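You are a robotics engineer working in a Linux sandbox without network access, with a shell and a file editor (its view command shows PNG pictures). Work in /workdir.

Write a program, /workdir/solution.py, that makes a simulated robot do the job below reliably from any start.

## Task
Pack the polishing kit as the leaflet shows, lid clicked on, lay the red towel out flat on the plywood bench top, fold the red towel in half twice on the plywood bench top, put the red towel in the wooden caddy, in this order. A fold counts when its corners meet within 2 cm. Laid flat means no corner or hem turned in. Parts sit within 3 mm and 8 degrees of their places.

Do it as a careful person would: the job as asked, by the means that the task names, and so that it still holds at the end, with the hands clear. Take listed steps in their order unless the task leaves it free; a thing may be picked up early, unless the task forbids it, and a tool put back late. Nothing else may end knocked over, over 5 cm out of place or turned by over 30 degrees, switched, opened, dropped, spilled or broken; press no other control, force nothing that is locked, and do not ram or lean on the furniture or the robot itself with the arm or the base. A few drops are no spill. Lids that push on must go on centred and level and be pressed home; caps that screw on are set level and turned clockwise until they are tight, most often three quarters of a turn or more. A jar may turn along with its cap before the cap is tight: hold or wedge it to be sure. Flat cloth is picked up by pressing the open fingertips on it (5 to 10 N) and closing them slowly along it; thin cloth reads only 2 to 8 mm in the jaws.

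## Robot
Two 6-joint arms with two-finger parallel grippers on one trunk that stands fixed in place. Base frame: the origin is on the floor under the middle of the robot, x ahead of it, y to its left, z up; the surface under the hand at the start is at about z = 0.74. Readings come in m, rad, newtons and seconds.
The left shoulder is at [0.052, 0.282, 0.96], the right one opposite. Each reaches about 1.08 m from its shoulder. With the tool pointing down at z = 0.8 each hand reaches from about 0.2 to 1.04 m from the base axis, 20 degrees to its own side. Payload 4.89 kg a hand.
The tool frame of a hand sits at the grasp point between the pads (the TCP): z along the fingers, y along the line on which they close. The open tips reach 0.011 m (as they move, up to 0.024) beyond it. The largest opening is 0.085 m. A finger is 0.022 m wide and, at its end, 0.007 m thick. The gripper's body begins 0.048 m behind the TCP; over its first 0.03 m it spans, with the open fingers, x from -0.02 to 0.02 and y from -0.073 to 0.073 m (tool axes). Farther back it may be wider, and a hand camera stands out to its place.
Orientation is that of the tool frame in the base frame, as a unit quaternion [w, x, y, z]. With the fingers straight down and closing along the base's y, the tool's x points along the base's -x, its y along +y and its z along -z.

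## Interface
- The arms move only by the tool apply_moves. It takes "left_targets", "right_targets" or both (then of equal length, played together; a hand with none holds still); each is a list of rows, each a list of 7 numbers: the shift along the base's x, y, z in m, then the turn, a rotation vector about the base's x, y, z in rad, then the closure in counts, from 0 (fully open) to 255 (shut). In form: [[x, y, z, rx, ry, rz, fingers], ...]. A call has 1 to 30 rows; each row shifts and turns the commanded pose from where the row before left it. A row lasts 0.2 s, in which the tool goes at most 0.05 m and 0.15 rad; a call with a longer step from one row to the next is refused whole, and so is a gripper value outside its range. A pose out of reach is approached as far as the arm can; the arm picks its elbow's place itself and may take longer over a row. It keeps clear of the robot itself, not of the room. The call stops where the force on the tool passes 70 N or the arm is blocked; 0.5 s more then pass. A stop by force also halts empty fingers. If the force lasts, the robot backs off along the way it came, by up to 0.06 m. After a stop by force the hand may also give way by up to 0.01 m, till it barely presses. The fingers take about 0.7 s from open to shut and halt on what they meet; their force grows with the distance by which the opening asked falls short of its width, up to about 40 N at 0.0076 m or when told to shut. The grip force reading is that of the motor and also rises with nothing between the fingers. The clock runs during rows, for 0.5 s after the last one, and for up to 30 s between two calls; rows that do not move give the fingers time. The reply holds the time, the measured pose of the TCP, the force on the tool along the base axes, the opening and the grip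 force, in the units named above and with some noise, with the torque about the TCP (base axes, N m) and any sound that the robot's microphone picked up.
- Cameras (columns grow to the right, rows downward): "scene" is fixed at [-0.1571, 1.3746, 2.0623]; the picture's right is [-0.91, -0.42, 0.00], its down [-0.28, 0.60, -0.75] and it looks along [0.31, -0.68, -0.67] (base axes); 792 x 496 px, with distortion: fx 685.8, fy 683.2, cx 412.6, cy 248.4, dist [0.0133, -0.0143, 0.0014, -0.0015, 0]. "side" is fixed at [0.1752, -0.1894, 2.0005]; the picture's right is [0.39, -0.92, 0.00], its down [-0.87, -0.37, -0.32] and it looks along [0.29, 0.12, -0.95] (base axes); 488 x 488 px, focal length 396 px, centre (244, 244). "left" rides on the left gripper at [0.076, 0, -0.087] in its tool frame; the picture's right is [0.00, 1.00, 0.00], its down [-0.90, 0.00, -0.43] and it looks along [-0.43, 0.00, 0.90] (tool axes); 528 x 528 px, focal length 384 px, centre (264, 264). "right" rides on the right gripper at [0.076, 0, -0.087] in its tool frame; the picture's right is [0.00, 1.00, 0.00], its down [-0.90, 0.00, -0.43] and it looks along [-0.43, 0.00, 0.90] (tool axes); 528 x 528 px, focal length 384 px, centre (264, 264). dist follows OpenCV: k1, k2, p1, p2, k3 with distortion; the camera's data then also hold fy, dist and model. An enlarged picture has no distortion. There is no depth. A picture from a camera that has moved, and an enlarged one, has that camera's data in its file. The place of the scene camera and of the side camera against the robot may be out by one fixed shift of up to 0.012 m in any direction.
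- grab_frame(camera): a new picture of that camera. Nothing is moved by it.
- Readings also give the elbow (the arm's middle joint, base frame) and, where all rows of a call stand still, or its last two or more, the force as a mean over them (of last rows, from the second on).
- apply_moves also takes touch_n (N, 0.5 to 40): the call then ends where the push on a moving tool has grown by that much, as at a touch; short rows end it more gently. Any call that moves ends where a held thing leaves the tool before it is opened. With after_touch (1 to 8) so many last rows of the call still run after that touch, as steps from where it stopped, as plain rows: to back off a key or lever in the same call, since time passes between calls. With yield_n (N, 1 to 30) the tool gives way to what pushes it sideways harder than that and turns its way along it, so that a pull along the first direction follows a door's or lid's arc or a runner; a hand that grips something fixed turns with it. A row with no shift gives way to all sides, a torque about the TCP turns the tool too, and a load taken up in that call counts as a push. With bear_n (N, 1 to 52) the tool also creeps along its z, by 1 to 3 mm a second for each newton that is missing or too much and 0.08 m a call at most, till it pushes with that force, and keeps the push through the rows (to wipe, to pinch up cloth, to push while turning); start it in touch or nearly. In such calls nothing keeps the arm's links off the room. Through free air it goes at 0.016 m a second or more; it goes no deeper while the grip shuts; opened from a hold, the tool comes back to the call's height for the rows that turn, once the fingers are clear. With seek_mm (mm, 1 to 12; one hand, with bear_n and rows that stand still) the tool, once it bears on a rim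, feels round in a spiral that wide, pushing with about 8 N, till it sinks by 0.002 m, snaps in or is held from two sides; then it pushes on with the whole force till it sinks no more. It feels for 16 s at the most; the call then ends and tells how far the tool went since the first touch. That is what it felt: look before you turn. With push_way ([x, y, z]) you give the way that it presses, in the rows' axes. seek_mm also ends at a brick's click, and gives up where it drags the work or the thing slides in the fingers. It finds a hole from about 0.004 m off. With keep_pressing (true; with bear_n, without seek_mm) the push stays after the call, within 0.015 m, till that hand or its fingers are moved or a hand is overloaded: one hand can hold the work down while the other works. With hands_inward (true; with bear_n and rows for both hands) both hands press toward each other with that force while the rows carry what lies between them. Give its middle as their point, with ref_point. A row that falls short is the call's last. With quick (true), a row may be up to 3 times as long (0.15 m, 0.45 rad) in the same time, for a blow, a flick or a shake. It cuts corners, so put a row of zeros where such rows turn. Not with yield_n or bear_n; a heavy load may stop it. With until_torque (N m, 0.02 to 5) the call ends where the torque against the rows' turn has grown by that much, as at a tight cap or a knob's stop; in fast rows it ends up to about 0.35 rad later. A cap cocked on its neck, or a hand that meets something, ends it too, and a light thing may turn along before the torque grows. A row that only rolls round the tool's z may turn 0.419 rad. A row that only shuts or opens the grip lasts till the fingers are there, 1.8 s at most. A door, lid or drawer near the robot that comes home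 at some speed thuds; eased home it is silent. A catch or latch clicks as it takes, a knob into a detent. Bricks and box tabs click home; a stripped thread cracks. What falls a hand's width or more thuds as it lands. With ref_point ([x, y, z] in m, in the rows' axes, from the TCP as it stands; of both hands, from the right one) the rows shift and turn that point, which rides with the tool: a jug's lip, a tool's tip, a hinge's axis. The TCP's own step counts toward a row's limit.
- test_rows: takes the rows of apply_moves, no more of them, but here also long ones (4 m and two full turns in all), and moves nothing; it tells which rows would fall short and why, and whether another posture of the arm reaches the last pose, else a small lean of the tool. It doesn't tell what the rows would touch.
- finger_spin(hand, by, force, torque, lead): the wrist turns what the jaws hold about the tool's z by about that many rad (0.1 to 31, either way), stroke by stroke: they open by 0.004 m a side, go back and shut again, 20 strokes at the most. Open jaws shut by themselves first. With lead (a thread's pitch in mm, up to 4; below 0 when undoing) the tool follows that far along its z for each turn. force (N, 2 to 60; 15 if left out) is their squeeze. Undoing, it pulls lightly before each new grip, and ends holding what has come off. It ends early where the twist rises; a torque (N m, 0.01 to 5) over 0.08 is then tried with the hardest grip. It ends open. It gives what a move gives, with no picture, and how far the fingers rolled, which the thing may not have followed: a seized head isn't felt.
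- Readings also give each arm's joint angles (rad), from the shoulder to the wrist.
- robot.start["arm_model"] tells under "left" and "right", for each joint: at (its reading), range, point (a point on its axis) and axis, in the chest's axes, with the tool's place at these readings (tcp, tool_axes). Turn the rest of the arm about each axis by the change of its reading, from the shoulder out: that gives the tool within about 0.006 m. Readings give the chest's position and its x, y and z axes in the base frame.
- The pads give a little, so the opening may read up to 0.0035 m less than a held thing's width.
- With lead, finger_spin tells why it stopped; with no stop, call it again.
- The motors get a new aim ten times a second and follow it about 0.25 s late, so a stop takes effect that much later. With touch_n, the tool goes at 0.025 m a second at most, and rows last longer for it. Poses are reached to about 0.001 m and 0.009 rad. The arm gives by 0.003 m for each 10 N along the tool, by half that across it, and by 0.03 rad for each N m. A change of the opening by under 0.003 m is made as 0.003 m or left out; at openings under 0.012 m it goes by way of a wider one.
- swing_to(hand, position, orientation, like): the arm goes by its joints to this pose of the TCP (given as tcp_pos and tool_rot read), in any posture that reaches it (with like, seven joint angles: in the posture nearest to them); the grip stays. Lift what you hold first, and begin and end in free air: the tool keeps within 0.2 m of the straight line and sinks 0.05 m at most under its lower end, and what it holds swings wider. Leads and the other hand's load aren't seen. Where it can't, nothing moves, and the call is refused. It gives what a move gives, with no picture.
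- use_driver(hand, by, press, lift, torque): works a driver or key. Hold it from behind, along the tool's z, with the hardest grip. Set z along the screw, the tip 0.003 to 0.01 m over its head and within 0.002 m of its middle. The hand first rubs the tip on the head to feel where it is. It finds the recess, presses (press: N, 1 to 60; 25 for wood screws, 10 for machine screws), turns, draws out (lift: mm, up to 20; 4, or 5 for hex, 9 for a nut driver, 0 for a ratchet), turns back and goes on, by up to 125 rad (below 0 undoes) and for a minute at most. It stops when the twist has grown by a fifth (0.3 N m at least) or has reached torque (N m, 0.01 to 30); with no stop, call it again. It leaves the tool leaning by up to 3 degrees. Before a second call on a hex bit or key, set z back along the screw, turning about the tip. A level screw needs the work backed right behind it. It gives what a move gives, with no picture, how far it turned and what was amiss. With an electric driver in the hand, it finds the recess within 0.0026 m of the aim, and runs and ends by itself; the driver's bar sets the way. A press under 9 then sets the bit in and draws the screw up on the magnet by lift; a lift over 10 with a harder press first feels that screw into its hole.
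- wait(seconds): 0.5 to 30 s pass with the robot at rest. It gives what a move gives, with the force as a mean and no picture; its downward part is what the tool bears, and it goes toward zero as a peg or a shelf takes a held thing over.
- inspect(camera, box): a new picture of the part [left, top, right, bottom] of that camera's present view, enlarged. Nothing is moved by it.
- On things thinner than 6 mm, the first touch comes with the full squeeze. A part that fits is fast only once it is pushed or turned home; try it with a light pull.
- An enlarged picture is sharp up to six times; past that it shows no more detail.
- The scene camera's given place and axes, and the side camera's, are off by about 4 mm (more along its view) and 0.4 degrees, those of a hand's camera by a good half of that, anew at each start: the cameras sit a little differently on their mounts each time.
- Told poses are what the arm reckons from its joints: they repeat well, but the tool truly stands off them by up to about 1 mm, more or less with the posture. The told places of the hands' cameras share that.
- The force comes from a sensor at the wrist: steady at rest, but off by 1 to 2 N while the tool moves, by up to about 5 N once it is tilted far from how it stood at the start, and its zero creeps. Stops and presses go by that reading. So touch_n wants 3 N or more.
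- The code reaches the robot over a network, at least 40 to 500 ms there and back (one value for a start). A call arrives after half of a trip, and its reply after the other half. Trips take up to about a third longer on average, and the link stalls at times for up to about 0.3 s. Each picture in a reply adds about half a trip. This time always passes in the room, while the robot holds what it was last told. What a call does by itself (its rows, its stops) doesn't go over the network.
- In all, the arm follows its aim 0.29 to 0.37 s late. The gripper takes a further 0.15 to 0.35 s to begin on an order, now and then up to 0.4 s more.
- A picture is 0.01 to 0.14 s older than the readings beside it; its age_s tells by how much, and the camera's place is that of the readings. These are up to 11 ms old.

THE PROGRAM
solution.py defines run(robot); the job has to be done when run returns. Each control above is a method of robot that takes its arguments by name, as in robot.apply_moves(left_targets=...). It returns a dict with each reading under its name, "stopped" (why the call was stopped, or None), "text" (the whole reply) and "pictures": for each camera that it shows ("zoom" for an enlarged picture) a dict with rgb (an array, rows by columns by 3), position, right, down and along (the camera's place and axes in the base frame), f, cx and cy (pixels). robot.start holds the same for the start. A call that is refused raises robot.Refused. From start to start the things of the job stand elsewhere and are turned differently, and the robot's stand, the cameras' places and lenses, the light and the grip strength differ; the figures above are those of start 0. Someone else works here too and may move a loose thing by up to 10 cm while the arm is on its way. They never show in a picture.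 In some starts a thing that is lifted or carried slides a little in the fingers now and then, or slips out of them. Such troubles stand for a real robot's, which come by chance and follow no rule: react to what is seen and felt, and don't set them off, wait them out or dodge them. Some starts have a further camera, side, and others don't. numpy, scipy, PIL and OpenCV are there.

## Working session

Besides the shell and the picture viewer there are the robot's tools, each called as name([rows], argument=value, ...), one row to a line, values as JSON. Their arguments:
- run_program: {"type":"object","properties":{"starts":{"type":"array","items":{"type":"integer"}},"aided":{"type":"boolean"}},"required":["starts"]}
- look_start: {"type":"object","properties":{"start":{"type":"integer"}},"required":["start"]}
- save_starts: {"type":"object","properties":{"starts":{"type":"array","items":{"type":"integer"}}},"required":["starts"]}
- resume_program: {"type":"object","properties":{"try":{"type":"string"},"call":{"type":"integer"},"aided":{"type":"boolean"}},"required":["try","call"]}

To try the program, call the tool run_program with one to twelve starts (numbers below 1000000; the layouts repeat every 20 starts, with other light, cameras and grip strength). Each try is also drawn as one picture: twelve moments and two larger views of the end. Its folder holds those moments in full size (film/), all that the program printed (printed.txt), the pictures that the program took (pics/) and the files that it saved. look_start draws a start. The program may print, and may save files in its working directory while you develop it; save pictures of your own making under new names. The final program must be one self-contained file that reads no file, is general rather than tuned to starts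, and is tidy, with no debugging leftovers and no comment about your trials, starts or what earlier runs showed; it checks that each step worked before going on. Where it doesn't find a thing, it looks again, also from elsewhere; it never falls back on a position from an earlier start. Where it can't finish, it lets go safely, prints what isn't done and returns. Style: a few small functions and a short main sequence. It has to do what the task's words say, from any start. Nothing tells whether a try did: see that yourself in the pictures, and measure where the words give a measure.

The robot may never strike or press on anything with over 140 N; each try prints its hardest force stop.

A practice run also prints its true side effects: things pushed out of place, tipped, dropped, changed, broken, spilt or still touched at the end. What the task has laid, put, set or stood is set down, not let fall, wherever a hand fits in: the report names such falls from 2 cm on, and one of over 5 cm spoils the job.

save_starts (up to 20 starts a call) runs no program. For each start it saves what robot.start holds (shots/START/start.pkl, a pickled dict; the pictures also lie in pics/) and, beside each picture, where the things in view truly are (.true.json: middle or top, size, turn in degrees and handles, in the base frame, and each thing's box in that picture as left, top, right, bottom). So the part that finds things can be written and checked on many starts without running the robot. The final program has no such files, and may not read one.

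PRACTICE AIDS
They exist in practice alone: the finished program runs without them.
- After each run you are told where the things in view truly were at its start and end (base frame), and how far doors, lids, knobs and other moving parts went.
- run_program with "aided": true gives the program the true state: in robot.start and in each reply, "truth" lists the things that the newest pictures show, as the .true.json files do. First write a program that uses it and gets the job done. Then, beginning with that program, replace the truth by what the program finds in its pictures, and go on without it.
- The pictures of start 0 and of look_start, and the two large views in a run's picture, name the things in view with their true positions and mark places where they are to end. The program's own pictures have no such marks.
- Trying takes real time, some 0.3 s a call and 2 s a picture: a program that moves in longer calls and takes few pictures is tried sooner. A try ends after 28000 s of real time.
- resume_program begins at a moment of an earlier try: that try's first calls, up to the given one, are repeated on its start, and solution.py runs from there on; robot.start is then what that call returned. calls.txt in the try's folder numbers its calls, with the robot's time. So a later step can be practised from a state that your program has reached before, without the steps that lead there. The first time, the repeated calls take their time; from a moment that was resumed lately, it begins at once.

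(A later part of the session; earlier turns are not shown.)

run_program(starts=[161,163,164,165,169,170,171,172,176,177,178,179], aided=true)

```text
start 161: the program ran to its end; ended at 730 s after 306 calls; force stops 0; side effects: none; picture: runs/108_start161/film.png
truly, at the start (base frame, m): wooden caddy middle [0.749, -0.358, 0.755], turned -2.0 degrees; wax tin middle [0.777, -0.127, 0.755], turned -88.0 degrees; round waxing brush middle [0.739, -0.043, 0.776], turned 24.0 degrees; phial of polish middle [0.561, -0.261, 0.776], turned -47.0 degrees; carnauba stick middle [0.521, -0.15, 0.765], turned 50.0 degrees; tin lid middle [0.668, -0.132, 0.745], turned -139.0 degrees; red towel middle [0.634, 0.195, 0.744], its own corners [[0.594, 0.167, 0.742], [0.493, 0.013, 0.741], [0.634, 0.237, 0.742], [0.787, 0.369, 0.741]], 68% lying open; plywood bench top top [0.79, -0.035, 0.74], turned -90.0 degrees; wooden caddy top [0.748, -0.395, 0.745], turned -2.0 degrees
truly, at the end (base frame, m): wooden caddy middle [0.748, -0.357, 0.755], turned -2.0 degrees; wax tin middle [0.676, -0.242, 0.767], turned -64.0 degrees; round waxing brush middle [0.738, -0.244, 0.788], turned 24.0 degrees; phial of polish middle [0.793, -0.246, 0.788], turned -47.0 degrees; carnauba stick middle [0.842, -0.247, 0.777], turned 51.0 degrees; tin lid middle [0.676, -0.242, 0.779], turned -82.0 degrees; red towel middle [0.743, -0.392, 0.749], its own corners [[0.663, -0.465, 0.749], [0.662, -0.465, 0.748], [0.661, -0.466, 0.746], [0.67, -0.466, 0.752]], 26% lying open; plywood bench top top [0.79, -0.035, 0.74], turned -90.0 degrees; wooden caddy top [0.747, -0.393, 0.745], turned -2.0 degrees
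spreads 5 slides 3 gaps 1:2 1:2 2:7 2:8 2:8 Y:9

start 163: the program ran to its end; ended at 709 s after 292 calls; force stops 0; side effects: none; picture: runs/108_start163/film.png
truly, at the start (base frame, m): wooden caddy middle [0.713, -0.334, 0.755], turned 12.0 degrees; wax tin middle [0.852, -0.062, 0.755], turned -25.0 degrees; round waxing brush middle [0.646, -0.088, 0.776], turned -176.0 degrees; phial of polish middle [0.817, 0.087, 0.776], turned -41.0 degrees; carnauba stick middle [0.542, -0.001, 0.765], turned 26.0 degrees; tin lid middle [0.728, -0.029, 0.745], turned 57.0 degrees; red towel middle [0.667, 0.217, 0.744], its own corners [[0.629, 0.185, 0.742], [0.538, 0.026, 0.741], [0.664, 0.259, 0.742], [0.808, 0.4, 0.741]], 68% lying open; plywood bench top top [0.84, 0.015, 0.74], turned -90.0 degrees; wooden caddy top [0.72, -0.37, 0.745], turned 12.0 degrees
truly, at the end (base frame, m): wooden caddy middle [0.712, -0.333, 0.755], turned 12.0 degrees; wax tin middle [0.614, -0.239, 0.767], turned -25.0 degrees; round waxing brush middle [0.675, -0.226, 0.788], turned -176.0 degrees; phial of polish middle [0.728, -0.215, 0.788], turned -31.0 degrees; carnauba stick middle [0.776, -0.204, 0.777], turned 26.0 degrees; tin lid middle [0.614, -0.239, 0.779], turned 57.0 degrees; red towel middle [0.715, -0.368, 0.749], its own corners [[0.624, -0.307, 0.75], [0.628, -0.306, 0.748], [0.626, -0.306, 0.746], [0.625, -0.312, 0.754]], 26% lying open; plywood bench top top [0.84, 0.015, 0.74], turned -90.0 degrees; wooden caddy top [0.72, -0.369, 0.745], turned 12.0 degrees
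spreads 5 slides 2 gaps 1:3 1:2 2:8 2:8 2:8 Y:6

start 164: the program ran to its end; ended at 724 s after 310 calls; force stops 0; side effects: none; picture: runs/108_start164/film.png
truly, at the start (base frame, m): wooden caddy middle [0.716, -0.373, 0.755], turned -19.0 degrees; wax tin middle [0.83, 0.025, 0.755], turned 1.0 degrees; round waxing brush middle [0.836, -0.128, 0.776], turned 125.0 degrees; phial of polish middle [0.553, -0.058, 0.776], turned 73.0 degrees; carnauba stick middle [0.531, -0.13, 0.765], turned -7.0 degrees; tin lid middle [0.749, -0.127, 0.745], turned -69.0 degrees; red towel middle [0.682, 0.221, 0.744], its own corners [[0.639, 0.197, 0.742], [0.52, 0.057, 0.741], [0.687, 0.262, 0.742], [0.854, 0.375, 0.741]], 68% lying open; plywood bench top top [0.84, 0.015, 0.74], turned -90.0 degrees; wooden caddy top [0.704, -0.408, 0.745], turned -19.0 degrees
truly, at the end (base frame, m): wooden caddy middle [0.716, -0.372, 0.755], turned -19.0 degrees; wax tin middle [0.679, -0.241, 0.767], turned 1.0 degrees; round waxing brush middle [0.738, -0.262, 0.788], turned 125.0 degrees; phial of polish middle [0.791, -0.279, 0.788], turned 62.0 degrees; carnauba stick middle [0.836, -0.295, 0.777], turned -18.0 degrees; tin lid middle [0.679, -0.241, 0.779], turned -69.0 degrees; red towel middle [0.7, -0.406, 0.748], its own corners [[0.604, -0.452, 0.749], [0.602, -0.454, 0.747], [0.6, -0.452, 0.746], [0.608, -0.456, 0.752]], 26% lying open; plywood bench top top [0.84, 0.015, 0.74], turned -90.0 degrees; wooden caddy top [0.704, -0.407, 0.745], turned -19.0 degrees
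spreads 6 slides 4 gaps 1:4 1:4 2:7 2:7 2:8 Y:8

start 165: the program ran to its end; ended at 596 s after 280 calls; force stops 0; side effects: none; picture: runs/108_start165/film.png
truly, at the start (base frame, m): wooden caddy middle [0.76, -0.482, 0.755], turned 88.0 degrees; wax tin middle [0.897, -0.293, 0.755], turned 104.0 degrees; round waxing brush middle [0.717, -0.243, 0.776], turned -179.0 degrees; phial of polish middle [0.826, -0.101, 0.776], turned -154.0 degrees; carnauba stick middle [0.705, -0.17, 0.765], turned -142.0 degrees; tin lid middle [0.85, -0.202, 0.745], turned -47.0 degrees; red towel middle [0.768, 0.095, 0.744], its own corners [[0.722, 0.076, 0.742], [0.589, -0.051, 0.741], [0.777, 0.136, 0.742], [0.955, 0.231, 0.741]], 68% lying open; plywood bench top top [0.89, -0.135, 0.74], turned -90.0 degrees; wooden caddy top [0.797, -0.484, 0.745], turned 88.0 degrees
truly, at the end (base frame, m): wooden caddy middle [0.76, -0.482, 0.755], turned 87.0 degrees; wax tin middle [0.645, -0.554, 0.767], turned 58.0 degrees; round waxing brush middle [0.647, -0.491, 0.788], turned -87.0 degrees; phial of polish middle [0.65, -0.436, 0.788], turned -85.0 degrees; carnauba stick middle [0.651, -0.388, 0.777], turned -62.0 degrees; tin lid middle [0.645, -0.554, 0.779], turned -70.0 degrees; red towel middle [0.799, -0.491, 0.749], its own corners [[0.709, -0.552, 0.75], [0.711, -0.557, 0.748], [0.71, -0.556, 0.746], [0.716, -0.553, 0.754]], 26% lying open; plywood bench top top [0.89, -0.135, 0.74], turned -90.0 degrees; wooden caddy top [0.797, -0.483, 0.745], turned 87.0 degrees
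spreads 4 slides 3 gaps 1:5 1:5 2:9 2:9 2:10 Y:7

start 169: the program ran to its end; ended at 636 s after 285 calls; force stops 0; side effects: none; picture: runs/108_start169/film.png
truly, at the start (base frame, m): wooden caddy middle [0.823, -0.503, 0.755], turned 8.0 degrees; wax tin middle [0.898, -0.14, 0.755], turned 18.0 degrees; round waxing brush middle [0.986, -0.274, 0.776], turned -80.0 degrees; phial of polish middle [0.831, -0.218, 0.776], turned -137.0 degrees; carnauba stick middle [0.74, -0.26, 0.765], turned 18.0 degrees; tin lid middle [0.795, -0.093, 0.745], turned -3.0 degrees; red towel middle [0.753, 0.137, 0.744], its own corners [[0.709, 0.116, 0.742], [0.581, -0.015, 0.741], [0.761, 0.178, 0.742], [0.935, 0.279, 0.741]], 68% lying open; plywood bench top top [0.89, -0.085, 0.74], turned -90.0 degrees; wooden caddy top [0.828, -0.54, 0.745], turned 8.0 degrees
truly, at the end (base frame, m): wooden caddy middle [0.822, -0.502, 0.755], turned 8.0 degrees; wax tin middle [0.732, -0.401, 0.767], turned 19.0 degrees; round waxing brush middle [0.793, -0.393, 0.788], turned -79.0 degrees; phial of polish middle [0.848, -0.385, 0.788], turned -137.0 degrees; carnauba stick middle [0.896, -0.379, 0.777], turned 18.0 degrees; tin lid middle [0.732, -0.401, 0.78], turned -1.0 degrees; red towel middle [0.838, -0.53, 0.75], its own corners [[0.913, -0.607, 0.75], [0.914, -0.608, 0.748], [0.914, -0.608, 0.746], [0.913, -0.602, 0.753]], 25% lying open; plywood bench top top [0.89, -0.085, 0.74], turned -90.0 degrees; wooden caddy top [0.827, -0.539, 0.745], turned 8.0 degrees
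spreads 4 slides 3 gaps 1:3 1:3 2:5 2:7 2:6 Y:6

start 170: the program ran to its end; ended at 629 s after 312 calls; force stops 0; side effects: none; picture: runs/108_start170/film.png
truly, at the start (base frame, m): wooden caddy middle [0.634, -0.356, 0.755], turned 8.0 degrees; wax tin middle [0.715, -0.032, 0.755], turned 105.0 degrees; round waxing brush middle [0.514, -0.144, 0.776], turned 138.0 degrees; phial of polish middle [0.372, 0.093, 0.776], turned 69.0 degrees; carnauba stick middle [0.446, -0.052, 0.765], turned 125.0 degrees; tin lid middle [0.661, -0.138, 0.745], turned 99.0 degrees; red towel middle [0.558, 0.226, 0.744], its own corners [[0.532, 0.184, 0.742], [0.494, 0.005, 0.741], [0.543, 0.265, 0.742], [0.636, 0.444, 0.741]], 68% lying open; plywood bench top top [0.69, 0.015, 0.74], turned -90.0 degrees; wooden caddy top [0.639, -0.392, 0.745], turned 8.0 degrees; leaflet middle [0.907, -0.124, 0.873], turned -94.0 degrees
truly, at the end (base frame, m): wooden caddy middle [0.634, -0.355, 0.755], turned 8.0 degrees; wax tin middle [0.542, -0.255, 0.767], turned 104.0 degrees; round waxing brush middle [0.604, -0.246, 0.788], turned 139.0 degrees; phial of polish middle [0.659, -0.239, 0.788], turned 69.0 degrees; carnauba stick middle [0.706, -0.232, 0.777], turned 125.0 degrees; tin lid middle [0.542, -0.255, 0.779], turned 158.0 degrees; red towel middle [0.643, -0.395, 0.749], its own corners [[0.723, -0.464, 0.75], [0.73, -0.463, 0.748], [0.73, -0.464, 0.746], [0.724, -0.46, 0.753]], 26% lying open; plywood bench top top [0.69, 0.015, 0.74], turned -90.0 degrees; wooden caddy top [0.639, -0.392, 0.745], turned 8.0 degrees
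spreads 6 slides 2 gaps 1:4 1:4 2:5 2:4 2:4 Y:7

start 171: the program ran to its end; ended at 663 s after 293 calls; force stops 0; side effects: none; picture: runs/108_start171/film.png
truly, at the start (base frame, m): wooden caddy middle [0.684, -0.364, 0.755], turned -31.0 degrees; wax tin middle [0.761, -0.022, 0.755], turned -90.0 degrees; round waxing brush middle [0.59, -0.05, 0.776], turned 129.0 degrees; phial of polish middle [0.5, -0.086, 0.776], turned -31.0 degrees; carnauba stick middle [0.521, -0.033, 0.765], turned -73.0 degrees; tin lid middle [0.789, -0.107, 0.745], turned 138.0 degrees; red towel middle [0.668, 0.239, 0.744], its own corners [[0.622, 0.222, 0.742], [0.485, 0.099, 0.741], [0.678, 0.28, 0.742], [0.859, 0.37, 0.741]], 68% lying open; plywood bench top top [0.79, 0.015, 0.74], turned -90.0 degrees; wooden caddy top [0.665, -0.396, 0.745], turned -31.0 degrees
truly, at the end (base frame, m): wooden caddy middle [0.683, -0.364, 0.755], turned -31.0 degrees; wax tin middle [0.675, -0.228, 0.767], turned -79.0 degrees; round waxing brush middle [0.729, -0.26, 0.788], turned 117.0 degrees; phial of polish middle [0.776, -0.289, 0.788], turned -89.0 degrees; carnauba stick middle [0.818, -0.313, 0.777], turned -96.0 degrees; tin lid middle [0.675, -0.228, 0.779], turned 138.0 degrees; red towel middle [0.665, -0.391, 0.748], its own corners [[0.774, -0.371, 0.749], [0.771, -0.371, 0.748], [0.769, -0.373, 0.746], [0.769, -0.369, 0.752]], 26% lying open; plywood bench top top [0.79, 0.015, 0.74], turned -90.0 degrees; wooden caddy top [0.665, -0.396, 0.745], turned -31.0 degrees
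spreads 4 slides 2 gaps 1:7 1:7 2:12 2:12 2:12 Y:5

start 172: the program ran to its end; ended at 1225 s after 637 calls; force stops 0; side effects: none; picture: runs/108_start172/film.png
truly, at the start (base frame, m): wooden caddy middle [0.763, -0.422, 0.755], turned -11.0 degrees; wax tin middle [0.854, -0.156, 0.755], turned 84.0 degrees; round waxing brush middle [0.613, -0.146, 0.776], turned -63.0 degrees; phial of polish middle [0.722, -0.199, 0.776], turned -74.0 degrees; carnauba stick middle [0.787, -0.037, 0.765], turned 78.0 degrees; tin lid middle [0.703, -0.064, 0.745], turned -180.0 degrees; red towel middle [0.733, 0.164, 0.744], its own corners [[0.695, 0.133, 0.742], [0.604, -0.027, 0.741], [0.73, 0.206, 0.742], [0.874, 0.348, 0.741]], 68% lying open; plywood bench top top [0.84, -0.035, 0.74], turned -90.0 degrees; wooden caddy top [0.756, -0.458, 0.745], turned -11.0 degrees
truly, at the end (base frame, m): wooden caddy middle [0.763, -0.422, 0.755], turned -11.0 degrees; wax tin middle [0.71, -0.297, 0.767], turned 83.0 degrees; round waxing brush middle [0.636, -0.138, 0.776], turned 64.0 degrees; phial of polish middle [0.722, -0.199, 0.776], turned -74.0 degrees; carnauba stick middle [0.787, -0.037, 0.765], turned 78.0 degrees; tin lid middle [0.71, -0.297, 0.779], turned -180.0 degrees; red towel middle [0.733, 0.164, 0.744], its own corners [[0.695, 0.133, 0.742], [0.604, -0.027, 0.741], [0.73, 0.206, 0.742], [0.874, 0.348, 0.741]], 68% lying open; plywood bench top top [0.84, -0.035, 0.74], turned -90.0 degrees; wooden caddy top [0.756, -0.458, 0.745], turned -11.0 degrees
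#74 Trying again: the caddy has moved
#100 Trying again: the caddy has moved
#129 Trying again: the caddy has moved
#150 Trying again: the caddy has moved
#182 Trying again: the caddy has moved
#208 Trying again: the caddy has moved
#229 Trying again: the caddy has moved
#258 Trying again: the caddy has moved
#285 Trying again: the caddy has moved
#310 Trying again: the caddy has moved
#334 Trying again: the caddy has moved
#363 Trying again: the caddy has moved
#388 Trying again: the caddy has moved
#414 Trying again: the caddy has moved
#438 Trying again: the caddy has moved
#459 Trying again: the caddy has moved
#488 Trying again: the caddy has moved
#512 Trying again: the caddy has moved
#539 Trying again: the caddy has moved
#568 Trying again: the caddy has moved
#597 Trying again: the caddy has moved
#627 Trying again: the caddy has moved
#636 Stopped: the brush is not in its place. Not done: pack the kit; lay the towel flat; fold the towel twice; put the towel in the caddy
spreads 0 slides 0 gaps

start 176: the program ran to its end; ended at 641 s after 291 calls; force stops 0; side effects: none; picture: runs/108_start176/film.png
truly, at the start (base frame, m): wooden caddy middle [0.582, -0.327, 0.755], turned -122.0 degrees; wax tin middle [0.688, -0.065, 0.755], turned -87.0 degrees; round waxing brush middle [0.526, -0.062, 0.776], turned 159.0 degrees; phial of polish middle [0.644, 0.077, 0.776], turned 157.0 degrees; carnauba stick middle [0.375, -0.044, 0.765], turned -132.0 degrees; tin lid middle [0.604, -0.084, 0.745], turned 119.0 degrees; red towel middle [0.553, 0.244, 0.744], its own corners [[0.521, 0.206, 0.742], [0.461, 0.032, 0.741], [0.542, 0.284, 0.742], [0.657, 0.45, 0.741]], 68% lying open; plywood bench top top [0.69, 0.015, 0.74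], turned -90.0 degrees; wooden caddy top [0.551, -0.308, 0.745], turned -122.0 degrees; leaflet middle [0.898, -0.194, 0.873], turned -92.0 degrees
truly, at the end (base frame, m): wooden caddy middle [0.583, -0.328, 0.755], turned -122.0 degrees; wax tin middle [0.719, -0.323, 0.767], turned -87.0 degrees; round waxing brush middle [0.684, -0.376, 0.788], turned -156.0 degrees; phial of polish middle [0.655, -0.423, 0.788], turned -146.0 degrees; carnauba stick middle [0.63, -0.463, 0.777], turned -74.0 degrees; tin lid middle [0.719, -0.323, 0.779], turned 118.0 degrees; red towel middle [0.553, -0.308, 0.749], its own corners [[0.661, -0.288, 0.749], [0.658, -0.288, 0.747], [0.659, -0.29, 0.746], [0.657, -0.283, 0.751]], 27% lying open; plywood bench top top [0.69, 0.015, 0.74], turned -90.0 degrees; wooden caddy top [0.551, -0.308, 0.745], turned -122.0 degrees
spreads 4 slides 2 gaps 1:4 1:4 2:6 2:6 2:6 Y:7

start 177: the program ran to its end; ended at 651 s after 305 calls; force stops 0; side effects: none; picture: runs/108_start177/film.png
truly, at the start (base frame, m): wooden caddy middle [0.683, -0.376, 0.755], turned 18.0 degrees; wax tin middle [0.778, -0.05, 0.755], turned -3.0 degrees; round waxing brush middle [0.584, -0.071, 0.776], turned -38.0 degrees; phial of polish middle [0.485, -0.05, 0.776], turned -170.0 degrees; carnauba stick middle [0.6, -0.148, 0.765], turned -24.0 degrees; tin lid middle [0.693, -0.005, 0.745], turned 99.0 degrees; red towel middle [0.629, 0.244, 0.744], its own corners [[0.595, 0.209, 0.742], [0.524, 0.039, 0.741], [0.621, 0.285, 0.742], [0.746, 0.443, 0.741]], 68% lying open; plywood bench top top [0.79, 0.015, 0.74], turned -90.0 degrees; wooden caddy top [0.694, -0.412, 0.745], turned 18.0 degrees
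truly, at the end (base frame, m): wooden caddy middle [0.682, -0.376, 0.755], turned 18.0 degrees; wax tin middle [0.575, -0.292, 0.767], turned -3.0 degrees; round waxing brush middle [0.634, -0.273, 0.788], turned -27.0 degrees; phial of polish middle [0.686, -0.256, 0.788], turned -170.0 degrees; carnauba stick middle [0.732, -0.241, 0.777], turned -13.0 degrees; tin lid middle [0.575, -0.292, 0.779], turned 100.0 degrees; red towel middle [0.698, -0.404, 0.749], its own corners [[0.79, -0.464, 0.75], [0.788, -0.463, 0.748], [0.789, -0.465, 0.746], [0.787, -0.459, 0.755]], 26% lying open; plywood bench top top [0.79, 0.015, 0.74], turned -90.0 degrees; wooden caddy top [0.693, -0.411, 0.745], turned 18.0 degrees
spreads 5 slides 3 gaps 1:3 1:4 2:8 2:7 2:8 Y:6

start 178: the program ran to its end; ended at 707 s after 316 calls; force stops 0; side effects: none; picture: runs/108_start178/film.png
truly, at the start (base frame, m): wooden caddy middle [0.805, -0.442, 0.755], turned 3.0 degrees; wax tin middle [0.924, -0.166, 0.755], turned 14.0 degrees; round waxing brush middle [0.576, 0.003, 0.777], turned 155.0 degrees; phial of polish middle [0.798, -0.087, 0.776], turned -38.0 degrees; carnauba stick middle [0.703, -0.176, 0.765], turned 173.0 degrees; tin lid middle [0.823, -0.211, 0.745], turned -101.0 degrees; red towel middle [0.753, 0.157, 0.744], its own corners [[0.71, 0.135, 0.742], [0.585, -0.003, 0.741], [0.759, 0.199, 0.742], [0.929, 0.307, 0.741]], 67% lying open; plywood bench top top [0.89, -0.085, 0.74], turned -90.0 degrees; wooden caddy top [0.808, -0.479, 0.745], turned 3.0 degrees; leaflet middle [1.079, -0.296, 0.873], turned -87.0 degrees
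truly, at the end (base frame, m): wooden caddy middle [0.805, -0.442, 0.755], turned 3.0 degrees; wax tin middle [0.722, -0.335, 0.767], turned 15.0 degrees; round waxing brush middle [0.784, -0.331, 0.788], turned 167.0 degrees; phial of polish middle [0.839, -0.327, 0.788], turned -27.0 degrees; carnauba stick middle [0.887, -0.325, 0.777], turned -165.0 degrees; tin lid middle [0.722, -0.335, 0.779], turned -67.0 degrees; red towel middle [0.803, -0.49, 0.749], its own corners [[0.727, -0.566, 0.75], [0.727, -0.563, 0.748], [0.726, -0.565, 0.746], [0.733, -0.561, 0.753]], 26% lying open; plywood bench top top [0.89, -0.085, 0.74], turned -90.0 degrees; wooden caddy top [0.807, -0.479, 0.745], turned 3.0 degrees
#61 Trying again: the brush is not where it was
#71 Trying again: the brush is not where it was
#77 Trying again: the brush is not where it was
spreads 5 slides 3 gaps 1:6 1:6 2:9 2:9 2:8 Y:8

start 179: the program ran to its end; ended at 656 s after 319 calls; force stops 0; side effects: none; picture: runs/108_start179/film.png
truly, at the start (base frame, m): wooden caddy middle [0.667, -0.376, 0.755], turned 23.0 degrees; wax tin middle [0.714, 0.014, 0.755], turned -94.0 degrees; round waxing brush middle [0.522, -0.03, 0.776], turned -92.0 degrees; phial of polish middle [0.481, -0.14, 0.776], turned 170.0 degrees; carnauba stick middle [0.776, -0.118, 0.765], turned -22.0 degrees; tin lid middle [0.812, -0.054, 0.745], turned 85.0 degrees; red towel middle [0.653, 0.263, 0.744], its own corners [[0.607, 0.245, 0.742], [0.471, 0.121, 0.741], [0.663, 0.303, 0.742], [0.843, 0.394, 0.741]], 68% lying open; plywood bench top top [0.79, 0.015, 0.74], turned -90.0 degrees; wooden caddy top [0.681, -0.41, 0.745], turned 23.0 degrees
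truly, at the end (base frame, m): wooden caddy middle [0.666, -0.376, 0.755], turned 23.0 degrees; wax tin middle [0.552, -0.301, 0.767], turned -93.0 degrees; round waxing brush middle [0.609, -0.278, 0.788], turned -81.0 degrees; phial of polish middle [0.66, -0.256, 0.788], turned -178.0 degrees; carnauba stick middle [0.704, -0.238, 0.777], turned -11.0 degrees; tin lid middle [0.552, -0.301, 0.779], turned 63.0 degrees; red towel middle [0.678, -0.407, 0.749], its own corners [[0.581, -0.366, 0.751], [0.575, -0.367, 0.748], [0.575, -0.364, 0.746], [0.582, -0.371, 0.753]], 26% lying open; plywood bench top top [0.79, 0.015, 0.74], turned -90.0 degrees; wooden caddy top [0.68, -0.41, 0.745], turned 23.0 degrees
spreads 6 slides 3 gaps 1:4 1:4 2:5 2:5 2:4 Y:9
```

```bash
cd /workdir; head -40 runs/108_start172/log.txt | cut -c1-170; sed -n 140,420p src/b_vision.py; ls runs/108_start172/pics | grep png | head -40 | tr '\n' ' '
```

```text
#16 track wax tin 0.913 [ 0.8 -0.1 -0. ]
#18 track wax tin 0.920 [-0.5  0.   0. ]
#21 track wax tin 0.928 [-0.  -0.1 -0. ]
#37 track tin lid 0.929 [-0.   0.5  0. ]
#39 track tin lid 0.937 [-0.   0.3 -0. ]
#45 track tin lid 0.947 [ 0.1 -0.1  0. ]
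#49 inhand tin lid 0.922 [-0.  -0.1 -0. ] true [-2.7 -0.4  1.1] [11.]
#50 ! apply_moves stopped in row 16 (right hand): the force on the tool changed by as much as was asked; the commanded pose now lies on the row's line, as far along as th
#62 track brush 0.738 [ 0.5 -0.1  0. ]
#64 track brush 0.757 [-0.2 -0.   0. ]
#67 track brush 0.642 [-0.1 -0.2  0. ]
#74 Trying again: the caddy has moved
#76 aside [ 0.7  0.1 -0.4] [ 0.64 -0.14  0.79  0.   -0.    0.  ]
#88 track brush 0.753 [ 0.6 -0.8  0. ]
#90 track brush 0.766 [-0.3 -0.   0. ]
#93 track brush 0.637 [ 0.1 -0.4  0. ]
#100 Trying again: the caddy has moved
#105 aside [-0.2  0.4 -0.6] [ 0.64 -0.14  0.79  0.   -0.    0.  ]
#117 track brush 0.753 [ 0.4 -0.8  0. ]
#119 track brush 0.769 [0.3 0.2 0. ]
#122 track brush 0.641 [-0.2 -0.3  0. ]
#129 Trying again: the caddy has moved
#131 aside [-0.3  0.2  0.2] [ 0.64 -0.14  0.79  0.   -0.    0.  ]
#141 track brush 0.765 [ 0.4 -1.3  0. ]
#143 track brush 0.774 [0.2 0.  0. ]
#146 track brush 0.660 [-0.1 -0.4  0. ]
#150 Trying again: the caddy has moved
#155 aside [-0.1 -0.2  0.5] [ 0.64 -0.14  0.79 -0.4  -0.    0.  ]
#167 track brush 0.769 [ 0.6 -1.5  0. ]
#169 track brush 0.780 [-0.3  0.   0. ]
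#175 track brush 0.671 [0.2 0.  0. ]
#182 Trying again: the caddy has moved
#184 aside [ 0.5  0.3 -0.5] [ 0.64 -0.14  0.79 -0.6  -0.    0.  ]
#196 track brush 0.686 [ 0.3 -0.1  0. ]
#198 track brush 0.714 [ 0.3 -0.1  0. ]
#201 track brush 0.610 [ 0.8 -0.3  0. ]
#208 Trying again: the caddy has moved
#210 aside [ 0.5 -0.1 -0.3] [ 0.64 -0.14  0.79 -0.6  -0.    0.  ]
#220 track brush 0.736 [-0.  -0.7  0. ]
#222 track brush 0.744 [ 0.3 -0.2  0. ]
        return score, angle, foot + axis * part.height / 2

    reach = int(0.036 * view.picture["f"] / np.linalg.norm(middle - view.place))
    score, angle, middle = max(lying(angle, middle, reach) for angle in angles)
    for step in (0.13, 0.04):
        score, angle, middle = max(lying(angle + turn * step, middle, 8) for turn in range(-2, 3))
    axis = np.r_[heading(angle), 0]
    return score, middle - axis * part.height / 2, axis


def patches(view, part):
    """The middle pixel and the size of each patch of the part's colours."""
    for colour in part.keys:
        _, _, stats, middles = cv2.connectedComponentsWithStats(np.uint8(view.shares[colour] > 0.5))
        yield from ((middle, size) for middle, size in zip(middles[1:], stats[1:, 4]) if 25 < size < 30000)


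def find_caddy(view, packed):
    """The caddy by its brown tray and walls, its dark empty sockets and the tin in it: (score, [x, y, yaw])."""
    cell, corner, size = 0.003, np.array([0.2, -0.9]), (320, 380)
    brown = view.chart(view.shares["tray"], corner, size, cell, BLOCK_TOP)
    dark = view.chart(np.clip(-view.tint[..., 2], 0, 0.8), corner, size, cell, BLOCK_TOP)
    tin = view.chart(view.shares["grey" if LID in packed else "yellow"], corner, size, cell, SOCKET_FLOOR + TIN.height)
    grid = (np.moveaxis(np.indices((141, 141)), 0, -1) - 70) * cell

    def contrast(chart, inside, outside):
        return cv2.matchTemplate(chart, np.float32(inside / inside.sum() - outside / outside.sum()), cv2.TM_CCORR)

    def match(yaw):
        local = to_caddy(np.array([0, 0, yaw]), grid)
        beyond = (np.abs(local) - CADDY_HALF).max(axis=2)
        block = (local[..., 1] > BLOCK_EDGE) & (beyond < -0.008)
        scores = contrast(brown, (beyond < 0) & ~block, block | (abs(beyond - 0.014) < 0.008))
        for part in (TIN, BRUSH, PHIAL, STICK):
            rim = np.linalg.norm(local - [part.socket, SOCKET_ROW], axis=2) - part.radius - CHAMFER
            if part not in packed:
                scores += 0.25 * contrast(dark, abs(rim + 0.004) < 0.004, abs(rim - 0.004) < 0.004)
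            elif part is TIN:
                scores += 0.35 * contrast(tin, rim < -0.002, abs(rim - 0.008) < 0.006)
        score, where = peak(scores)
        return score, (*(corner + (where + 70) * cell), yaw)

    yaw = max(map(match, np.arange(-np.pi, np.pi, 0.08)))[1][2]
    score, caddy = max(map(match, yaw + np.arange(-0.06, 0.061, 0.01)))
    return score, np.array(caddy)


def caddy_stays(view, caddy):
    """Whether the socket block still shows where it was, with brown wood on both sides."""
    along = np.linspace(-0.105, 0.105, 60)
    agreement = []
    for row, height, brown in [(0.06, TRAY_FLOOR, 1), (0.081, BLOCK_TOP, 0), (0.143, BLOCK_TOP, 0),
                               (0.151, CADDY_TOP, 1)]:
        points = np.c_[from_caddy(caddy, np.c_[along, [row] * 60]), [BENCH + height] * 60]
        shown = (np.abs(view.pixel(points) - [264, 130]) < [255, 125]).all(axis=1)
        share = view.sample(view.shares["tray"] + view.shares["brown"], points[None])[0]
        agreement += list(np.abs(share - brown)[shown] < 0.5)
    return len(agreement) < 20 or np.mean(agreement) > 0.65


def fit_socket(view, part, guess, reach=0.012):
    """The rim of a part's socket near the guess: (share of the rim that shows, middle)."""
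    cell, radius = 0.0002, part.radius + CHAMFER
    half, free = int(radius / cell) + 6, int(reach / cell)
    corner = guess - (half + free) * cell
    chart = view.chart(view.tint[..., 2].copy(), corner, (2 * (half + free) + 1,) * 2, cell, BLOCK_TOP)
    slope = np.dstack(np.gradient(cv2.GaussianBlur(chart, (0, 0), 1.2)))
    slope /= np.linalg.norm(slope, axis=2, keepdims=True) + 0.004
    grid = (np.moveaxis(np.indices((2 * half + 1,) * 2), 0, -1) - half) * cell
    span = np.linalg.norm(grid, axis=2, keepdims=True) + 1e-9
    ring = np.exp(-0.5 * ((span - radius) / 0.0003) ** 2)
    score, where = peak(cv2.matchTemplate(slope, np.float32(ring * grid / span / ring.sum()), cv2.TM_CCORR))
    return score, corner + (where + half) * cell


def find_edges(view, room):
    """Note the bench's near and right edges and the leaflet's foot, as far as they show."""
    cell, corner, size = 0.004, np.array([0.2, -0.9]), (240, 280)
    seen = view.chart(np.ones(view.tint.shape[:2], np.float32), corner, size, cell) > 0.99
    grey = view.chart(view.shares["grey"] + view.shares["black"], corner, size, cell) > 0.5
    top = ndimage.binary_opening(seen & ~grey, iterations=3)
    pieces, _ = ndimage.label(top)
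    top = ndimage.binary_fill_holes(pieces == np.bincount(pieces[top]).argmax())
    near, right = top.argmax(axis=0), top.argmax(axis=1)
    room.front = corner[0] + cell * (2 + np.percentile(near[top.any(axis=0)], 40))
    first = int((room.front - corner[0]) / cell)
    room.wall = corner[1] + cell * (2 + np.percentile(right[first + 5:first + 50], 60))
    paper = view.chart(view.shares["grey"], corner, size, cell)[first + 80:first + 135, 100:200] > 0.5
    rows = np.flatnonzero(paper.mean(axis=1) > 0.25)
    room.leaflet = corner[0] + cell * (first + 80 + (rows[0] if len(rows) else 35))


def calibrate(sightings):
    """The camera mounting that brings together the sightings (view, pixel, z) of one point."""
    def errors(guess):
        misses = [guess[:6] / [0.0025, 0.0025, 0.003, 0.004, 0.004, 0.004]]
        for view, pixel, z in sightings:
            view.remount(guess[:6])
            point = view.point(pixel, z)
            misses.append((point[:2] - guess[6:]) / (0.003 * np.linalg.norm(point - view.place)))
        return np.concatenate(misses)

    view, pixel, z = sightings[-1]
    return least_squares(errors, np.r_[np.zeros(6), view.point(pixel, z)[:2]], x_scale=0.001).x[:6]


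000_left.png 000_right.png 000_scene.png 000_side.png 002_right.png 005_right.png 007_right.png 010_right.png 013_right.png 015_right.png 018_right.png 020_right.png 023_right.png 026_right.png 032_right.png 046_right.png 048_right.png 051_right.png 058_right.png 063_right.png 078_right.png 080_right.png 082_right.png 086_right.png 095_right.png 105_right.png 107_right.png 110_right.png 112_right.png 114_right.png 118_right.png 126_right.png 139_right.png 141_right.png 144_right.png 146_right.png 148_right.png 151_right.png 159_right.png 169_right.png 
```

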